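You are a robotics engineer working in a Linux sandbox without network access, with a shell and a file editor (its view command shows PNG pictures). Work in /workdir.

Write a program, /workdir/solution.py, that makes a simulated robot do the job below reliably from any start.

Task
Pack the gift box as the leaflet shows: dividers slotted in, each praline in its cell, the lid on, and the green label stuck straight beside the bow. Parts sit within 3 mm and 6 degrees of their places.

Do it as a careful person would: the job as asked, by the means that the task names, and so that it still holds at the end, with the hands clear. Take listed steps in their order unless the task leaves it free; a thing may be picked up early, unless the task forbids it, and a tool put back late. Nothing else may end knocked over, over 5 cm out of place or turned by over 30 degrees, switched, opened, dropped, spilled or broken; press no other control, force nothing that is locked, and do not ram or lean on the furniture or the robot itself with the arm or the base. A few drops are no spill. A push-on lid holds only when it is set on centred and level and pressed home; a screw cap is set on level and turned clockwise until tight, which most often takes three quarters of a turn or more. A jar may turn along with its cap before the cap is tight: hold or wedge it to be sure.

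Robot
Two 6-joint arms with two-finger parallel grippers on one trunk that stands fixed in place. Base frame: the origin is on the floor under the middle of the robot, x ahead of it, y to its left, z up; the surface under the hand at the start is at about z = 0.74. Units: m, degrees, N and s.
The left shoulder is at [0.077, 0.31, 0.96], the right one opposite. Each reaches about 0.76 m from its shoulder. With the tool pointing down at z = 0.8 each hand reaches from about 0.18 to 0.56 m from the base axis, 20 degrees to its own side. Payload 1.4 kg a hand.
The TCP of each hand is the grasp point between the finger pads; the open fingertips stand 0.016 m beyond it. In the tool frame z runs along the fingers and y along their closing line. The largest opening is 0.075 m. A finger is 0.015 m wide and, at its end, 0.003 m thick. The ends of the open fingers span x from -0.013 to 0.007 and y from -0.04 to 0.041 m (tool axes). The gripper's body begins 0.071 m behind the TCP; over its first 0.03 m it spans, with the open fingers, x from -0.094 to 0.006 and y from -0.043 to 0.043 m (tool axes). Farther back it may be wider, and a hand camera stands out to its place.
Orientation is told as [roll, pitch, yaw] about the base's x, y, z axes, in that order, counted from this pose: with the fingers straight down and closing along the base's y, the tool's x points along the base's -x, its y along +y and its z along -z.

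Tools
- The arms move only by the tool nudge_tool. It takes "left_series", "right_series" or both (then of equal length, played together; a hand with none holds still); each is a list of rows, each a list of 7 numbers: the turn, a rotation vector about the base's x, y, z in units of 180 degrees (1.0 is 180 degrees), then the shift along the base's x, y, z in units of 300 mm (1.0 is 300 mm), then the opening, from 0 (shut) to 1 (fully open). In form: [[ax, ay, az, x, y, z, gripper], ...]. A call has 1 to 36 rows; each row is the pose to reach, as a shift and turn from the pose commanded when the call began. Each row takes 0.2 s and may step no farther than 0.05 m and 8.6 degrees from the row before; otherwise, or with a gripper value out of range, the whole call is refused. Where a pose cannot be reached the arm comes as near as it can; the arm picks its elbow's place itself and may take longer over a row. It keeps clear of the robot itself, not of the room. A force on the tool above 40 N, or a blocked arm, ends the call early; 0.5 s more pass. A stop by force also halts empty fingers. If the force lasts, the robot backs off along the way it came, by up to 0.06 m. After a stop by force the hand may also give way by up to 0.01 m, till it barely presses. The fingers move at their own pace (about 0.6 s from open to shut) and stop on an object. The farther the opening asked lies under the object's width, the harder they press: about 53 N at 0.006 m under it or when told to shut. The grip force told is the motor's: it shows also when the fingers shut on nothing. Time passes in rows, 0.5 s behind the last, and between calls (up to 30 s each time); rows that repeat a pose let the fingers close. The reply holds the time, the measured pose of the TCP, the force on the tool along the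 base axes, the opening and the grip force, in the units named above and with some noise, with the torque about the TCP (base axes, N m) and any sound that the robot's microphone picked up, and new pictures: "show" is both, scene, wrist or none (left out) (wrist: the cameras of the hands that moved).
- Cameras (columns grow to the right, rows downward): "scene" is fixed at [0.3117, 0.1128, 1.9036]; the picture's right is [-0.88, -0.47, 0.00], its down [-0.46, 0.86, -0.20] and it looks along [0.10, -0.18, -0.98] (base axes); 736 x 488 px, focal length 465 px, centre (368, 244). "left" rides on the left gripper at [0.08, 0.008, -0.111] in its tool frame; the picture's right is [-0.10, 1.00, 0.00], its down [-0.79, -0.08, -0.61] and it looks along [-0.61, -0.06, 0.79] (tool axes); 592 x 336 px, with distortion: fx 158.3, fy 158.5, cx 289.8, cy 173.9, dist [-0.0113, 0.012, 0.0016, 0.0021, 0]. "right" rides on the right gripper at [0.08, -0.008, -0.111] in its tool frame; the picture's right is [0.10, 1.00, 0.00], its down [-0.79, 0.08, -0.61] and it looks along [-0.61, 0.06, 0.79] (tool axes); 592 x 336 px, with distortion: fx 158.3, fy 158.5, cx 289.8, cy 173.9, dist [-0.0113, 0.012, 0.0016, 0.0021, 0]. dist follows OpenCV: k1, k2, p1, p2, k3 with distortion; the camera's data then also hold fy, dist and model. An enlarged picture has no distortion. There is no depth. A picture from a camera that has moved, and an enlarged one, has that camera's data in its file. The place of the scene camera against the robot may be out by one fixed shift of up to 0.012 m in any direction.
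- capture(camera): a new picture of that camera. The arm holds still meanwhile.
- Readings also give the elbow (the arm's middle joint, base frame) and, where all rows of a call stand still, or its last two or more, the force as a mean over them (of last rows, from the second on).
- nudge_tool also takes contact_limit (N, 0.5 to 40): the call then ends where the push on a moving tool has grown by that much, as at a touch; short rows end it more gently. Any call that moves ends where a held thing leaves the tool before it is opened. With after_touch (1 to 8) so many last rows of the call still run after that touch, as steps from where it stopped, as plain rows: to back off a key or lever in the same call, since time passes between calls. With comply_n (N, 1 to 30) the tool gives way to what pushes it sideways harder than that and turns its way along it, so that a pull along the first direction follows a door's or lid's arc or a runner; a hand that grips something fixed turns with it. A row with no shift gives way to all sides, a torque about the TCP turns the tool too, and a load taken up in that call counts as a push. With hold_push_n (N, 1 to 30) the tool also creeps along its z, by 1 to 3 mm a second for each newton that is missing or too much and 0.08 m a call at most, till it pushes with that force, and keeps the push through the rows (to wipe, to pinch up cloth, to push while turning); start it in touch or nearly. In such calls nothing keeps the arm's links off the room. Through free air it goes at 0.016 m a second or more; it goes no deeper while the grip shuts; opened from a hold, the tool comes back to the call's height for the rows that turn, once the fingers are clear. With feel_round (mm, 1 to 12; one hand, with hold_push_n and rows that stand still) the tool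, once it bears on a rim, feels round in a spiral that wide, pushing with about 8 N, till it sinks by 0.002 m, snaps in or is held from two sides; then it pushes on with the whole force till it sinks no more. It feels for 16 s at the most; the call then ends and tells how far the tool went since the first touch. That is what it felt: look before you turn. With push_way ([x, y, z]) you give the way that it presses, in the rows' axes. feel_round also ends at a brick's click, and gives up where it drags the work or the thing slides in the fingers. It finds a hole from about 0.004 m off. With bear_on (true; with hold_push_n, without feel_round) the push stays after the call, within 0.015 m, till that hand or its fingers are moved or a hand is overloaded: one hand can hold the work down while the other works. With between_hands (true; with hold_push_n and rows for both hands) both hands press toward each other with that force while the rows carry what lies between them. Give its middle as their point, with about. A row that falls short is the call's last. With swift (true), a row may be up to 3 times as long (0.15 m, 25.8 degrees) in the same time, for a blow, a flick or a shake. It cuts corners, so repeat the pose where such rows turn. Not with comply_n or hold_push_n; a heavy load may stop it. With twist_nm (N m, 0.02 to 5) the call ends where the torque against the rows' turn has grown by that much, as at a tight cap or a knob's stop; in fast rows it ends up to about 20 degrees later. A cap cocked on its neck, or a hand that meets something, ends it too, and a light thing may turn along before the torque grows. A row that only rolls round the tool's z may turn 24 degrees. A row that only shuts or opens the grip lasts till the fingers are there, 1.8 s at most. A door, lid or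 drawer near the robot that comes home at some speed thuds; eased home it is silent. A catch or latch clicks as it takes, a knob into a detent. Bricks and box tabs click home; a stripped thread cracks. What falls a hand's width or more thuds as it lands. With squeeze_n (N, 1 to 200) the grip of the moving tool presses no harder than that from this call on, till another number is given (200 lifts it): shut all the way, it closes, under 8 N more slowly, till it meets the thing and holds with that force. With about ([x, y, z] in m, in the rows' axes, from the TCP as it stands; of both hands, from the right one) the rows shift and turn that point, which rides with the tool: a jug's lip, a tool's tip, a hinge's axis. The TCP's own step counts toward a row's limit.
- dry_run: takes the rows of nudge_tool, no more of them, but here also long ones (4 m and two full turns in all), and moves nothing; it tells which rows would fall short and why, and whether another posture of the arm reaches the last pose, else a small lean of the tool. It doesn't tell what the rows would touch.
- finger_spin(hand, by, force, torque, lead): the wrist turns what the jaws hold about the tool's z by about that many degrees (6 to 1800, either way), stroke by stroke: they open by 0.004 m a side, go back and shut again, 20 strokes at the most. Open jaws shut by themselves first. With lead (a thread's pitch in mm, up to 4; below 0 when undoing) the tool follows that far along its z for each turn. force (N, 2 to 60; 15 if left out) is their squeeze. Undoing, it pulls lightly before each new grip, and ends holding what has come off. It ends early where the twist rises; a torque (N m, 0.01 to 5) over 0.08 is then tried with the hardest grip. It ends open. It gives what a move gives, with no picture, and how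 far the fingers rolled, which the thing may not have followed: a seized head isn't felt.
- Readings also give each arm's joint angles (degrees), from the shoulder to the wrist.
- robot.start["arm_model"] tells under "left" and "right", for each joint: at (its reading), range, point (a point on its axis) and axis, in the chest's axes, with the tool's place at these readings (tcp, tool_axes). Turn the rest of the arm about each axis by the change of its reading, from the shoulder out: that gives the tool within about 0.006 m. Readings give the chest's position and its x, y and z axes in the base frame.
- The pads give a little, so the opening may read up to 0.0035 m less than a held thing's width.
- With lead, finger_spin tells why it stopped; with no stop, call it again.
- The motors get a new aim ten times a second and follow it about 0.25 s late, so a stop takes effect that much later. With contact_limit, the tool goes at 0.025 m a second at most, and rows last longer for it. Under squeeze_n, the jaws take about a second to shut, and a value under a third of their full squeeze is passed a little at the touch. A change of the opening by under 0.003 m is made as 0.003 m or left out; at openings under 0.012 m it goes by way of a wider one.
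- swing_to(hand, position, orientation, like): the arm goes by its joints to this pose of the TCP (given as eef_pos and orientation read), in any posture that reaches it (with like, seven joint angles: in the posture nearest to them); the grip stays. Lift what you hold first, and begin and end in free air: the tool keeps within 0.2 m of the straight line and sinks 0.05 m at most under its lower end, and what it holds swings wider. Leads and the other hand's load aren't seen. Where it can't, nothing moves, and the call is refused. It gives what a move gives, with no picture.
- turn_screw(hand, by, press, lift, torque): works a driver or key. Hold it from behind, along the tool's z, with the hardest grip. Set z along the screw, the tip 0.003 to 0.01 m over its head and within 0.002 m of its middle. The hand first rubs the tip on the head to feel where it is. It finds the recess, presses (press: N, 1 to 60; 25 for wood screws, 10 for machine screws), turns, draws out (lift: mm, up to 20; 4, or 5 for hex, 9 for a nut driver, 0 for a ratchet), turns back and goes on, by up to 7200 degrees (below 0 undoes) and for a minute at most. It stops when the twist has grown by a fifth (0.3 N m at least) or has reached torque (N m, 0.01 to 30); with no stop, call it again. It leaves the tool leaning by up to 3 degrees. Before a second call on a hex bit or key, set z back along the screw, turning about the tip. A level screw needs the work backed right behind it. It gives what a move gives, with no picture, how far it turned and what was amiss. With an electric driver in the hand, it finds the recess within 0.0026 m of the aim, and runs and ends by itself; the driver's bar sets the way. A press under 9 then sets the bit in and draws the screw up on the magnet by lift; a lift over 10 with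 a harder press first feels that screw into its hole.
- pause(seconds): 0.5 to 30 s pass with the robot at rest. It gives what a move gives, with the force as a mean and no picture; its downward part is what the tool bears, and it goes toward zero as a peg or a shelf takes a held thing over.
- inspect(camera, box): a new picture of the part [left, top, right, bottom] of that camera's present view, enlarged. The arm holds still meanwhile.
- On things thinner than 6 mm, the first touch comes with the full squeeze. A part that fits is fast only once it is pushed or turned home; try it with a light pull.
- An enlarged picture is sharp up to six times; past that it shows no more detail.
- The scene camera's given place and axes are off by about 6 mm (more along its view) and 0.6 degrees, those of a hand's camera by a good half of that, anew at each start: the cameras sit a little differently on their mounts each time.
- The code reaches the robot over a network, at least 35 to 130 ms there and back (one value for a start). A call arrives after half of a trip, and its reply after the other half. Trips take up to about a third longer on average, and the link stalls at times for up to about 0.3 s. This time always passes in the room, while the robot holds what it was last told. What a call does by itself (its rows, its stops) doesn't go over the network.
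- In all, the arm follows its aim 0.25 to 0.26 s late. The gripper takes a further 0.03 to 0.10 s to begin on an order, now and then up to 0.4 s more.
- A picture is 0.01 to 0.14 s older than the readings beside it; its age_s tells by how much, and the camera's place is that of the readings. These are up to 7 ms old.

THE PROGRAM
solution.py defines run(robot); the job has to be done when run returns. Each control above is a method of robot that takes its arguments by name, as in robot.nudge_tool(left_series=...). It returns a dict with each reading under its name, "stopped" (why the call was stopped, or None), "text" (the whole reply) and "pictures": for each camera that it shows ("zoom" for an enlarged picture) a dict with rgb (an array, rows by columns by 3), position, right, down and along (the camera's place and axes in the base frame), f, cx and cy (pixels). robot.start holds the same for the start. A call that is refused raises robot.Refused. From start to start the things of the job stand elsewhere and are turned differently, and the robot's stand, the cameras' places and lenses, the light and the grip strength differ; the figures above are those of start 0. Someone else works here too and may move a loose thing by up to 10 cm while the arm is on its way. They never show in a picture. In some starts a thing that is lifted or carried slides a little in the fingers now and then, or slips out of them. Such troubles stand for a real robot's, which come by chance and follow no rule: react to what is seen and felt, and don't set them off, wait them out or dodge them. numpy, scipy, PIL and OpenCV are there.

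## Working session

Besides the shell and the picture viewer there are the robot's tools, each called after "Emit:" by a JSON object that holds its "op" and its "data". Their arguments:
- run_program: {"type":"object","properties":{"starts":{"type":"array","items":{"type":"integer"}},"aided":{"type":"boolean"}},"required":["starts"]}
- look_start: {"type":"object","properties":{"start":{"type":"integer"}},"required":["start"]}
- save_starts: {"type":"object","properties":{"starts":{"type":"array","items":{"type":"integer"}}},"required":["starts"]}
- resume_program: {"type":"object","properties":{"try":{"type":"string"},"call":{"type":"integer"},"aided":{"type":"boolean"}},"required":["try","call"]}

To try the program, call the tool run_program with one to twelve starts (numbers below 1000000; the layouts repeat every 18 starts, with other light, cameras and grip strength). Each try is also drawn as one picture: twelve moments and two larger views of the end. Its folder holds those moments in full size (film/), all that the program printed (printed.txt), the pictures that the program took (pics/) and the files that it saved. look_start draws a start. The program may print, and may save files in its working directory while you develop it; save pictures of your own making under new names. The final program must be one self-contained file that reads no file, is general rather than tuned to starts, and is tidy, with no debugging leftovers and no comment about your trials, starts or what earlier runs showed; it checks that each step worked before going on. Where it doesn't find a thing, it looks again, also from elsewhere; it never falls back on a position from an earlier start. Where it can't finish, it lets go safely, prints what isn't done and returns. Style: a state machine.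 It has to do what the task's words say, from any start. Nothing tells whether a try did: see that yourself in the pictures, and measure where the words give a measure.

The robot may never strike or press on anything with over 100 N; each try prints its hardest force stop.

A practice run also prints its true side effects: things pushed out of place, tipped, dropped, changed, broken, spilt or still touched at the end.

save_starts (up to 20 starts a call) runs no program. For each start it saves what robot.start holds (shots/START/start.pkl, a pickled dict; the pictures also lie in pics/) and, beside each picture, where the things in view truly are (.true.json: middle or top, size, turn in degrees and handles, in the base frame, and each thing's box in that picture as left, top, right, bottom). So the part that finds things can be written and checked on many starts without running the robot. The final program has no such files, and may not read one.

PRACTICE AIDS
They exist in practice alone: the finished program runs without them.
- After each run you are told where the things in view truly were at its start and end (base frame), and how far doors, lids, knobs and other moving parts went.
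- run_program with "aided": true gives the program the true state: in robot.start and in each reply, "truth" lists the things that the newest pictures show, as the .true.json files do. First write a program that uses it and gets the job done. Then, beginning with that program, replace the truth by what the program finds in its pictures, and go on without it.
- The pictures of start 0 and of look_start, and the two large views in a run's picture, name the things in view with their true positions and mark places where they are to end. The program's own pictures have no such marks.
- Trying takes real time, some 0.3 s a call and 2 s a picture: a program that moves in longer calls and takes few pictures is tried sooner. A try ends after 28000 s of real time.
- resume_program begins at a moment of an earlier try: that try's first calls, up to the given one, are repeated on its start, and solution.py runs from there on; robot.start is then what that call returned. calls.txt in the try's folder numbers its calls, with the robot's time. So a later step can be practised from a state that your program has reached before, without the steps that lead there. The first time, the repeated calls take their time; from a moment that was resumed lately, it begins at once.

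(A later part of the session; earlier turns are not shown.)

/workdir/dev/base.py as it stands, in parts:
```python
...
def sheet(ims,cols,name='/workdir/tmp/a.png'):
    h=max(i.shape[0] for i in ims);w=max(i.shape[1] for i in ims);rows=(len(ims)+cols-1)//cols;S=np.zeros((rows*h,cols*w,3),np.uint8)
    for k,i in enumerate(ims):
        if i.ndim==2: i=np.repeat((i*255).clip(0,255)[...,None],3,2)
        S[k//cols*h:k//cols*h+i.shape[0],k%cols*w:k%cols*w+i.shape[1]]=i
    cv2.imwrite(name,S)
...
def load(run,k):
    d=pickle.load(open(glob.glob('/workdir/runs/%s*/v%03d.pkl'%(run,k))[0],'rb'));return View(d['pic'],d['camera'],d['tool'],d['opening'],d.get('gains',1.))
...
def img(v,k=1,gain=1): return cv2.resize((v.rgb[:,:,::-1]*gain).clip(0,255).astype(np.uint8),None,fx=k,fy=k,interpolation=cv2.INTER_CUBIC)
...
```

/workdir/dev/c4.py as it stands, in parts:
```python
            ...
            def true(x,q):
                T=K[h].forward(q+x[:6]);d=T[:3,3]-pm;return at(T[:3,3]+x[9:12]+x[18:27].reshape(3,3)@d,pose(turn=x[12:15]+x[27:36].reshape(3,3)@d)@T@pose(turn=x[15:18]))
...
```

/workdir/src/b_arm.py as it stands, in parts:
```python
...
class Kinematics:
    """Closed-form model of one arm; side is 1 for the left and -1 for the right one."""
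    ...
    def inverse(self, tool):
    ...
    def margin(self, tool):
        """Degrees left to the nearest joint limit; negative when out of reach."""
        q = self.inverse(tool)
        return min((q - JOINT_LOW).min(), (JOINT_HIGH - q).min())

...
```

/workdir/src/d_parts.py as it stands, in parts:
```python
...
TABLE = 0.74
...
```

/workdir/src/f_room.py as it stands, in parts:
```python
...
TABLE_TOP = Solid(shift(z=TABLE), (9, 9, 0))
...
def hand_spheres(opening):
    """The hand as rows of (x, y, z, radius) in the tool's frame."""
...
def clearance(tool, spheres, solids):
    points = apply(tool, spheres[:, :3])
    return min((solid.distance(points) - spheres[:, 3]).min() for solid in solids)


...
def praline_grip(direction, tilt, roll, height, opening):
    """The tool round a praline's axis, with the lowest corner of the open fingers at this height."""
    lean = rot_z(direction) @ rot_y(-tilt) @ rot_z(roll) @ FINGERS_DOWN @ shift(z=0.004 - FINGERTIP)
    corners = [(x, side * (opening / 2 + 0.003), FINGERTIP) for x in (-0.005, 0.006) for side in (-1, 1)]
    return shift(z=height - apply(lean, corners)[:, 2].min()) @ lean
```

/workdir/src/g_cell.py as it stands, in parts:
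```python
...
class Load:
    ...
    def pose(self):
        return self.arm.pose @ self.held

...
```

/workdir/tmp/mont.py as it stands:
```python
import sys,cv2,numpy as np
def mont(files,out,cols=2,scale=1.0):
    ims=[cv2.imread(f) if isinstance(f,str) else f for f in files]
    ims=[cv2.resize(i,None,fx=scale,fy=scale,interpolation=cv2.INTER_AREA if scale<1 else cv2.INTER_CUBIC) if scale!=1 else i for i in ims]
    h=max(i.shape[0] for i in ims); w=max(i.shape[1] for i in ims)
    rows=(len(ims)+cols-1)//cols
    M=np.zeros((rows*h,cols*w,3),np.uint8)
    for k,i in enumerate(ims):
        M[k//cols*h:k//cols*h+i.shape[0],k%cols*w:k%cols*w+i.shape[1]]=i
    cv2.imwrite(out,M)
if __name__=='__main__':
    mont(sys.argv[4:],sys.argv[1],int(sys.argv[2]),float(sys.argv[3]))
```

View /workdir/tmp/a.png

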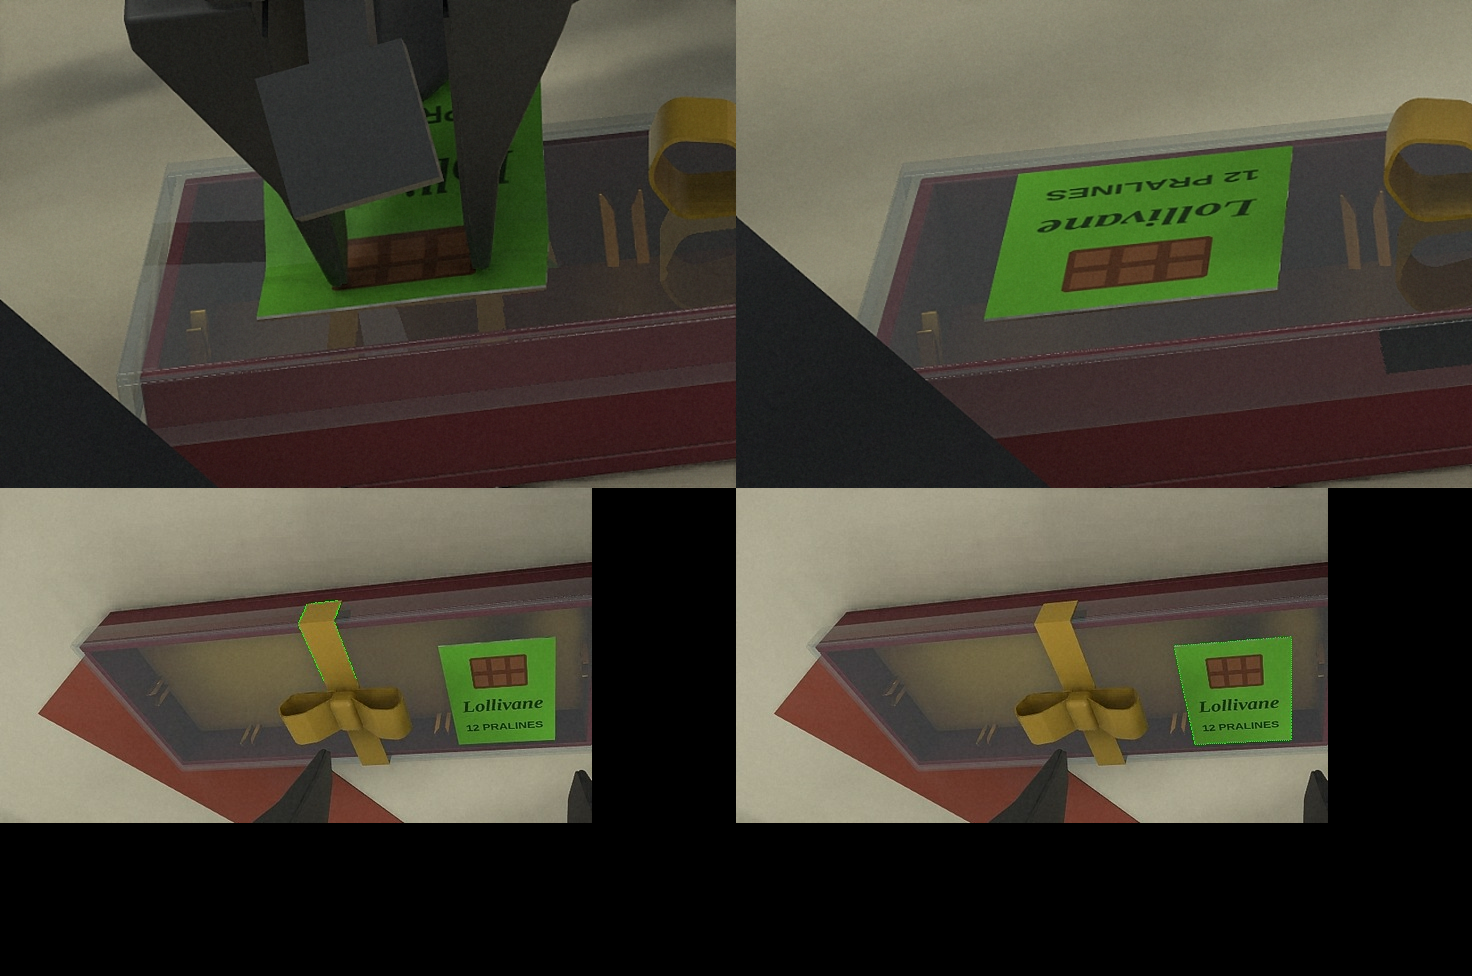

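```bash
cd /workdir
python3 - <<'E'
import pickle
d=pickle.load(open('tmp/lay.pkl','rb')); print(type(d),len(d)); k=list(d)[0] if isinstance(d,dict) else 0; print(d[k])
E
cat dev/p3.py; cat tmp/ed.py; ls shots/2 shots/2/pics; python3 -c "
import json;d=json.load(open('/workdir/shots/2/pics/000_scene.true.json'));print(d if not isinstance(d,list) else d[7:12])" | cut -c1-1500
```

```text
<class 'list'> 18
[{'name': 'praline box', 'centre': [0.352, -0.109, 0.756], 'size': [0.239, 0.082, 0.03], 'yaw': -53.0, 'tilt': 0, 'foot_top_z': [0.74, 0.771], 'box': [373, 209, 424, 306]}, {'name': 'long divider', 'centre': [0.544, -0.491, 0.752], 'size': [0.232, 0.002, 0.016], 'yaw': -93.0, 'tilt': 0, 'foot_top_z': [0.744, 0.76], 'box': [377, 63, 422, 133]}, {'name': 'short divider', 'centre': [0.467, -0.386, 0.752], 'size': [0.075, 0.002, 0.016], 'yaw': -3.0, 'tilt': 0, 'foot_top_z': [0.744, 0.76], 'box': [395, 134, 418, 148]}, {'name': 'short divider', 'centre': [0.464, -0.436, 0.752], 'size': [0.075, 0.002, 0.016], 'yaw': -3.0, 'tilt': 0, 'foot_top_z': [0.744, 0.76], 'box': [405, 119, 430, 135]}, {'name': 'short divider', 'centre': [0.461, -0.486, 0.752], 'size': [0.075, 0.002, 0.016], 'yaw': -3.0, 'tilt': 0, 'foot_top_z': [0.744, 0.76], 'box': [414, 104, 439, 120]}, {'name': 'short divider', 'centre': [0.458, -0.536, 0.752], 'size': [0.075, 0.002, 0.016], 'yaw': -3.0, 'tilt': 0, 'foot_top_z': [0.744, 0.76], 'box': [424, 89, 449, 105]}, {'name': 'short divider', 'centre': [0.455, -0.586, 0.752], 'size': [0.075, 0.002, 0.016], 'yaw': -3.0, 'tilt': 0, 'foot_top_z': [0.744, 0.76], 'box': [433, 75, 458, 91]}, {'name': 'dark dome praline', 'centre': [0.376, 0.103, 0.751], 'size': [0.027, 0.027, 0.022], 'yaw': 37.0, 'tilt': 0, 'foot_top_z': [0.74, 0.761], 'box': [343, 321, 354, 333]}, {'name':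 'dark dome praline', 'centre': [0.525, 0.045, 0.756], 'size': [0.027, 0.027, 0.022], 'yaw': -93.0, 'tilt': 0, 'foot_top_z': [0.745, 0.766], 'box': [301, 271, 313, 283]}, {'name': 'white nut praline', 'centre': [0.628, 0.233, 0.754], 'size': [0.027, 0.027, 0.018], 'yaw': 90.0, 'tilt': 0, 'foot_top_z': [0.745, 0.763], 'box': [224, 320, 237, 331]}, {'name': 'white nut praline', 'centre': [0.66, 0.162, 0.754], 'size': [0.027, 0.027, 0.018], 'yaw': 39.0, 'tilt': 0, 'foot_top_z': [0.745, 0.763], 'box': [228, 287, 241, 299]}, {'name': 'square milk praline', 'centre': [0.435, 0.242, 0.75], 'size': [0.025, 0.025, 0.02], 'yaw': 81.0, 'tilt': 0, 'foot_top_z': [0.74, 0.76], 'box': [291, 361, 306, 375]}, {'name': 'square milk praline', 'centre': [0.324, 0.145, 0.75], 'size': [0.025, 0.025, 0.02], 'yaw': -130.0, 'tilt': 0, 'foot_top_z': [0.74, 0.76], 'box': [353, 346, 366, 360]}, {'name': 'pink fluted praline', 'centre': [0.582, 0.065, 0.756], 'size': [0.027, 0.027, 0.022], 'yaw': 94.0, 'tilt': 0, 'foot_top_z': [0.745, 0.766], 'box': [277, 268, 289, 279]}, {'name': 'pink fluted praline', 'centre': [0.529, -0.089, 0.752], 'size': [0.027, 0.027, 0.022], 'yaw': -64.0, 'tilt': 0, 'foot_top_z': [0.741, 0.763], 'box': [326, 224, 338, 236]}, {'name': 'green pistachio praline', 'centre': [0.642, 0.096, 0.755], 'size': [0.025, 0.029, 0.02], 'yaw': -93.0, 'tilt': 0, 'foot_top_z': [0.745, 0.765], 'box': [249, 267, 261, 279]}]
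exec(open('/workdir/dev/base.py').read())
ref=cv2.imread('runs/006_start8/pr1.png')
for f in sorted(glob.glob('runs/006_start8/pics/00*_zoom.png')):
    im=cv2.imread(f)
    if im.shape==ref.shape and np.abs(im.astype(int)-ref).mean()<3:
        d=json.load(open(f[:-3]+'json')); print(f,d); break
d['rgb']=im[:,:,::-1]; v=View(d)
DOME2=turned(((13.5,0),(13.5,11),(12.5,15.2),(9.5,18.8),(5.2,21.2),(1,22)))
ims=[]
for c,xy in (('dark',(.478,.096)),('pink',(.545,.094)),('red',(.547,.207))):
    col=c
    v.masks['x']=v.tinted(*{'dark':((0.0,.6),(-.5,.1),(-1,.45)),'pink':((.3,.9),(-.1,.3)),'red':((.9,9),(-9,9))}[c]); v.masks['y']=1-v.masks['x']
    g=pose((*xy,.745)); px={'dark':(378,385),'pink':(588,328),'red':(387,238)}[c]
    cam=v.camera[:3,3]; ray=v.camera[:3,:3]@np.r_[(np.array(px)-v.centre)/v.focal,1]; dist=norm(g[:3,3]-cam); g=pose(cam+unit(ray)*dist-UP*.011)
    f=track(v,lambda e:[(outline(DOME2,e,.0005),'x','y')],g,[.003]*3+[.1]*3,(16,8,4,3)); print(c,f.share,V(inv(g)@f.pose),np.degrees(np.arcsin(unit(ray)[2])))
    k=4; x0,y0=px[0]-58,px[1]-56
    im=img(v,k,1.3); h=cv2.convexHull(((v.project(apply(f.pose,DOME2))+.5)*k-.5).astype(np.int32)); cv2.polylines(im,[h],True,(0,255,255),1); ims.append(im[y0*k:(y0+112)*k,x0*k:(x0+116)*k])
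out=pickle.load(open('tmp/pf.pkl','rb'))
for kk,c in ((282,'dark'),(250,'pink'),(262,'red')):
    v=load('021',kk); f=track(v,lambda e:[(outline(DOME2,e,.0005),c,'not '+c)],out[kk][1],[.005]*3+[.1]*3,(16,8,4,3)); print(c,f.share,V(f.pose))
    k=3; x0,y0=(v.project(f.pose[:3,3]+UP*.011)-(77,80)).astype(int)
    im=img(v,k,1.5); h=cv2.convexHull(((v.project(apply(f.pose,DOME2))+.5)*k-.5).astype(np.int32)); cv2.polylines(im,[h],True,(0,255,255),1); ims.append(im[y0*k:(y0+160)*k,x0*k:(x0+154)*k])
sheet(ims,3)
def sub(path, old, new, count=1):
    path='/workdir/'+path; s=open(path).read(); assert old in s, (path, old); open(path,'w').write(s.replace(old,new,count))
def between(path, start, end, new):
    path='/workdir/'+path; s=open(path).read(); i=s.index(start); j=s.index(end,i) if end else len(s); open(path,'w').write(s[:i]+new+s[j:])
shots/2:
pics
start.pkl

shots/2/pics:
000_left.json
000_left.png
000_left.true.json
000_right.json
000_right.png
000_right.true.json
000_scene.json
000_scene.png
000_scene.true.json
{'time_s': 0.0, 'things': [{'name': 'praline box', 'centre': [0.491, -0.157, 0.756], 'size': [0.239, 0.082, 0.03], 'yaw': -99.0, 'tilt': 0, 'foot_top_z': [0.741, 0.771], 'box': [399, 197, 473, 304]}, {'name': 'long divider', 'centre': [0.539, -0.466, 0.752], 'size': [0.232, 0.002, 0.016], 'yaw': -107.0, 'tilt': 0, 'foot_top_z': [0.744, 0.76], 'box': [515, 286, 575, 383]}, {'name': 'short divider', 'centre': [0.489, -0.346, 0.752], 'size': [0.075, 0.002, 0.016], 'yaw': -17.0, 'tilt': 0, 'foot_top_z': [0.744, 0.76], 'box': [471, 302, 502, 319]}, {'name': 'short divider', 'centre': [0.474, -0.394, 0.752], 'size': [0.075, 0.002, 0.016], 'yaw': -17.0, 'tilt': 0, 'foot_top_z': [0.744, 0.76], 'box': [483, 322, 515, 340]}, {'name': 'short divider', 'centre': [0.46, -0.441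, 0.752], 'size': [0.075, 0.002, 0.016], 'yaw': -17.0, 'tilt': 0, 'foot_top_z': [0.744, 0.76], 'box': [495, 343, 527, 361]}, {'name': 'short divider', 'centre': [0.445, -0.489, 0.752], 'size': [0.075, 0.002, 0.016], 'yaw': -17.0, 'tilt': 0, 'foot_top_z': [0.744, 0.76], 'box': [507, 364, 539, 382]}, {'name': 'short divider', 'centre': [0.43, -0.537, 0.752], 'size': [0.075, 0.002, 0.016], 'yaw': -17.0, 'tilt': 0, 'foot_top_z': [0.744, 0.76], 'box': [519, 386, 552, 404]}, {'name': 'dark dome praline', 'centre': [0.434, 0.109, 0.751], 'size': [0.027, 0.027, 0.022], 'yaw': 94.0, 'tilt': 0, 'foot_top_z': [0.74, 0.761], 'box': [317, 181, 329, 194]}, {'name': 'dark dome praline', 'centre': [0.526, 0.072, 0.756], 'size': [0.0
```

```bash
cd /workdir; cat > tmp/q.py <<'E'
exec(open('/workdir/dev/base.py').read())
ims=[]
for k in (246,248,250,252):
    try: ims.append(img(load('021',k),1,1.3))
    except Exception as e: print(k,e)
sheet(ims,2)
E
python3 tmp/q.py
```

```text
(no output)
```

View /workdir/tmp/a.png

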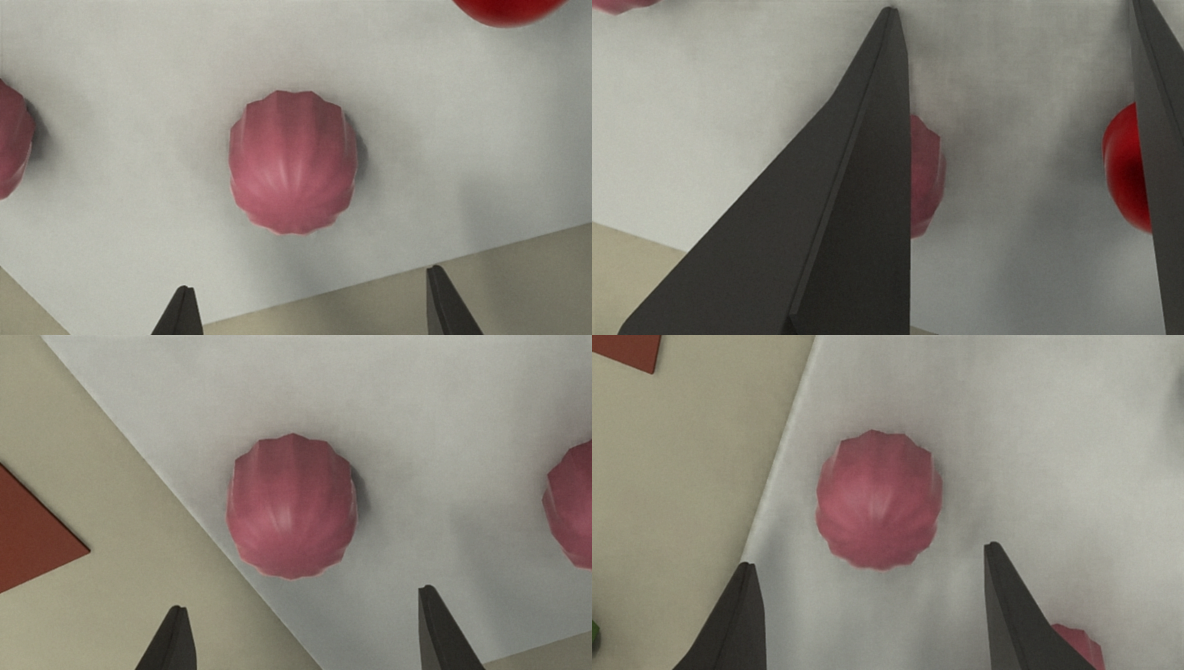

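```bash
cd /workdir; cat > tmp/q.py <<'E'
exec(open('/workdir/dev/base.py').read())
L=pickle.load(open('tmp/lay.pkl','rb'))
K={1:Kinematics(1),-1:Kinematics(-1)}
for n,l in enumerate(L):
    P=[x for x in l if 'praline' in x['name'] and 'box' not in x['name']]
    out=[]
    for p in P:
        c=np.array(p['centre']); d=[norm(c[:2]-K[s].shoulder[:2]) for s in (1,-1)]
        if min(d)>.62: out.append((p['name'].split()[0],c[:2].tolist(),p['foot_top_z'][0],p['tilt'],round(min(d),3)))
    print(n,out)
E
python3 tmp/q.py; python3 tmp/mont.py tmp/a.png 2 1 shots/2/pics/000_scene.png shots/4/pics/000_scene.png shots/0/pics/000_scene.png shots/13/pics/000_scene.png
```

```text
0 []
1 []
2 [('white', [0.721, 0.277], 0.74, 0, np.float64(0.661)), ('white', [0.768, 0.198], 0.74, 0, np.float64(0.715)), ('green', [0.652, 0.102], 0.745, 0, np.float64(0.624))]
3 [('white', [0.665, 0.145], 0.74, 0, np.float64(0.625))]
4 [('white', [0.789, 0.172], 0.74, 0, np.float64(0.74)), ('green', [0.715, 0.138], 0.74, 0, np.float64(0.675))]
5 [('white', [0.696, 0.16], 0.74, 0, np.float64(0.651))]
6 []
7 [('white', [0.684, 0.273], 0.74, 0, np.float64(0.625))]
8 [('white', [0.72, 0.213], 0.74, 0, np.float64(0.666)), ('green', [0.692, 0.114], 0.74, 0, np.float64(0.659))]
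9 [('green', [0.706, 0.194], 0.74, 0, np.float64(0.655))]
10 [('white', [0.684, 0.267], 0.74, 0, np.float64(0.625))]
11 []
12 [('white', [0.725, 0.238], 0.74, 0, np.float64(0.668))]
13 [('white', [0.685, 0.385], 0.74, 0, np.float64(0.631))]
14 [('white', [0.694, 0.299], 0.74, 0, np.float64(0.634)), ('green', [0.688, 0.218], 0.74, 0, np.float64(0.633))]
15 [('white', [0.676, 0.187], 0.74, 0, np.float64(0.626)), ('green', [0.675, 0.087], 0.74, 0, np.float64(0.651))]
16 []
17 []
```

View /workdir/tmp/a.png

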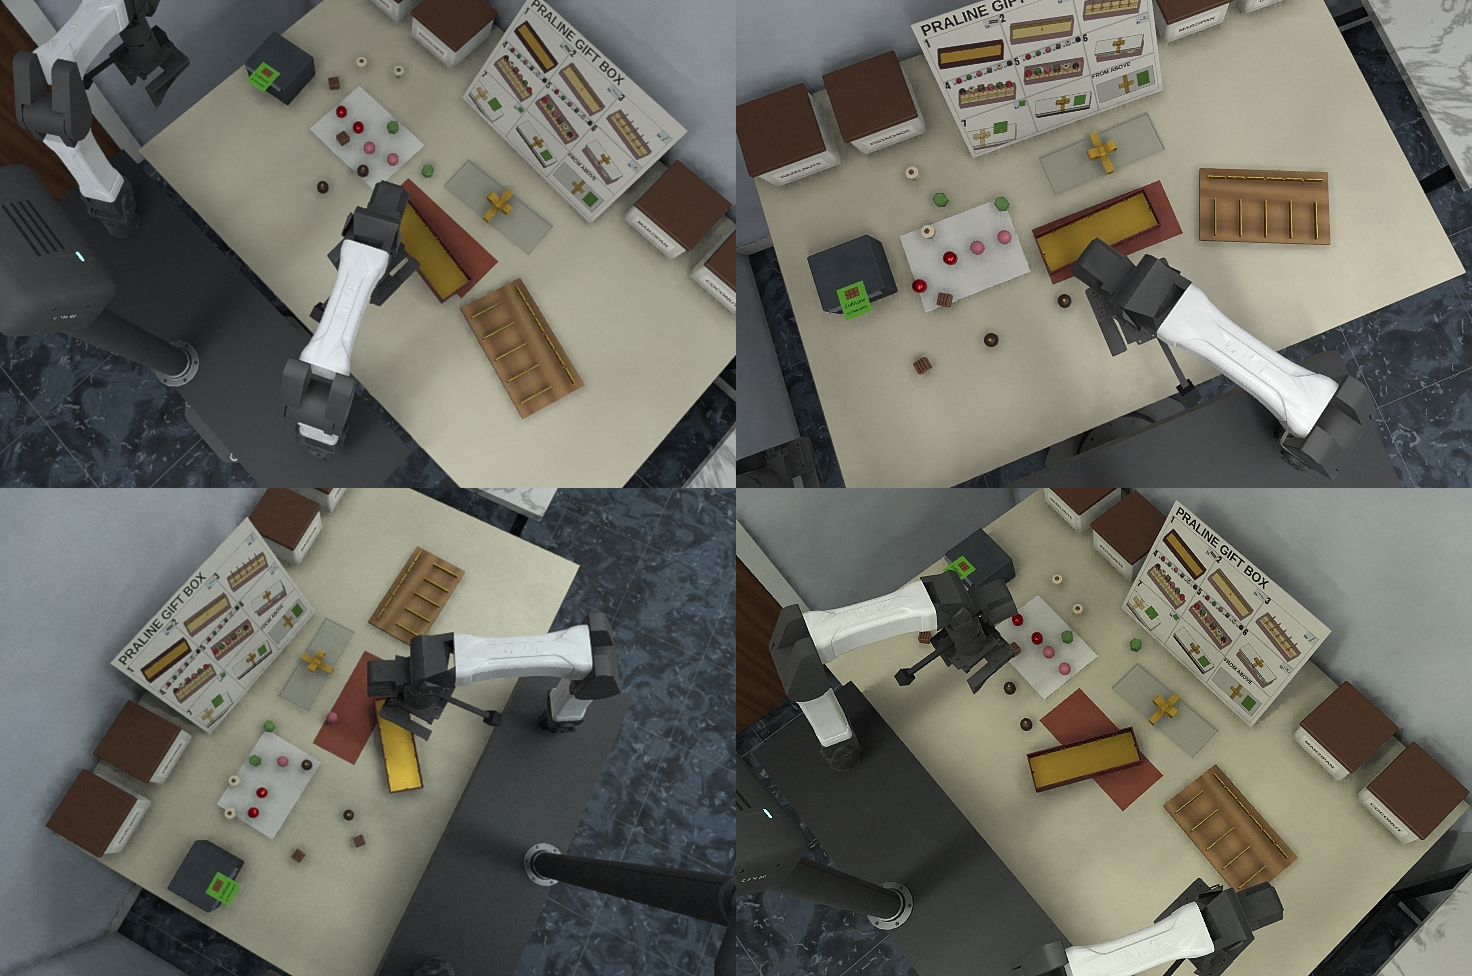

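```bash
cd /workdir; cat > tmp/q.py <<'E'
exec(open('/workdir/dev/base.py').read())
K=Kinematics(1)
for d in (.60,.63,.66,.68,.70,.715,.73,.74,.75):
    f=pose((.06+d,.3,TABLE)); best=[]
    for h,dire,t,r in product((.007,.011),range(-30,31,10),range(20,76,2),range(0,61,10)):
        g=praline_grip(dire,t,r,h,.044); T=f@g; m=K.margin(T)
        if m<2: continue
        c=clearance(T,hand_spheres(.044),[TABLE_TOP])
        if c<.003: continue
        sl=np.degrees(np.arcsin(abs(T[2,1])))
        best.append((round(sl,1),-round(m,1),h,dire,t,r,round(c*1e3,1),K.inverse(T).round().tolist()))
    best.sort(); print(d,best[:2])
E
python3 tmp/q.py
```

```text
0.6 [(np.float64(0.0), np.float64(-63.2), 0.011, 0, 54, 0, np.float64(7.2), [-0.0, 55.0, 91.0, -20.0, 90.0, 0.0]), (np.float64(0.0), np.float64(-63.0), 0.011, 0, 52, 0, np.float64(11.0), [-0.0, 55.0, 89.0, -16.0, 90.0, 0.0])]
0.63 [(np.float64(0.0), np.float64(-58.0), 0.011, 0, 54, 0, np.float64(7.2), [-0.0, 60.0, 80.0, -14.0, 90.0, 0.0]), (np.float64(0.0), np.float64(-57.4), 0.007, 0, 54, 0, np.float64(3.2), [-0.0, 61.0, 80.0, -15.0, 90.0, 0.0])]
0.66 [(np.float64(0.0), np.float64(-44.7), 0.011, 0, 54, 0, np.float64(7.2), [-0.0, 66.0, 67.0, -7.0, 90.0, 0.0]), (np.float64(0.0), np.float64(-44.6), 0.007, 0, 54, 0, np.float64(3.2), [-0.0, 67.0, 67.0, -8.0, 90.0, 0.0])]
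0.68 [(np.float64(0.0), np.float64(-33.7), 0.011, 0, 54, 0, np.float64(7.2), [-0.0, 72.0, 56.0, -1.0, 90.0, 0.0]), (np.float64(0.0), np.float64(-33.6), 0.007, 0, 54, 0, np.float64(3.2), [-0.0, 72.0, 56.0, -2.0, 90.0, 0.0])]
0.7 [(np.float64(0.0), np.float64(-18.7), 0.011, 0, 54, 0, np.float64(7.2), [-0.0, 79.0, 41.0, 6.0, 90.0, 0.0]), (np.float64(0.0), np.float64(-18.5), 0.007, 0, 54, 0, np.float64(3.2), [-0.0, 79.0, 41.0, 6.0, 90.0, 0.0])]
0.715 [(np.float64(8.3), np.float64(-8.8), 0.011, 0, 56, 10, np.float64(6.3), [-1.0, 84.0, 31.0, 9.0, 89.0, 10.0]), (np.float64(8.3), np.float64(-7.2), 0.011, 10, 56, 10, np.float64(6.3), [1.0, 85.0, 29.0, 11.0, 99.0, 16.0])]
0.73 [(np.float64(25.7), np.float64(-9.5), 0.011, 10, 60, 30, np.float64(10.8), [0.0, 85.0, 32.0, 4.0, 99.0, 35.0]), (np.float64(25.7), np.float64(-9.1), 0.007, 10, 60, 30, np.float64(6.8), [0.0, 86.0, 31.0, 4.0, 99.0, 35.0])]
0.74 [(np.float64(34.6), np.float64(-6.3), 0.011, 10, 62, 40, np.float64(11.0), [-0.0, 87.0, 28.0, 3.0, 99.0, 45.0]), (np.float64(34.6), np.float64(-5.7), 0.007, 10, 62, 40, np.float64(7.0), [-0.0, 88.0, 28.0, 2.0, 99.0, 45.0])]
0.75 [(np.float64(36.0), np.float64(-3.2), 0.011, 10, 66, 40, np.float64(6.0), [-0.0, 91.0, 25.0, -1.0, 99.0, 44.0]), (np.float64(44.4), np.float64(-8.3), 0.011, 10, 66, 50, np.float64(11.0), [-1.0, 88.0, 30.0, -4.0, 99.0, 54.0])]
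```

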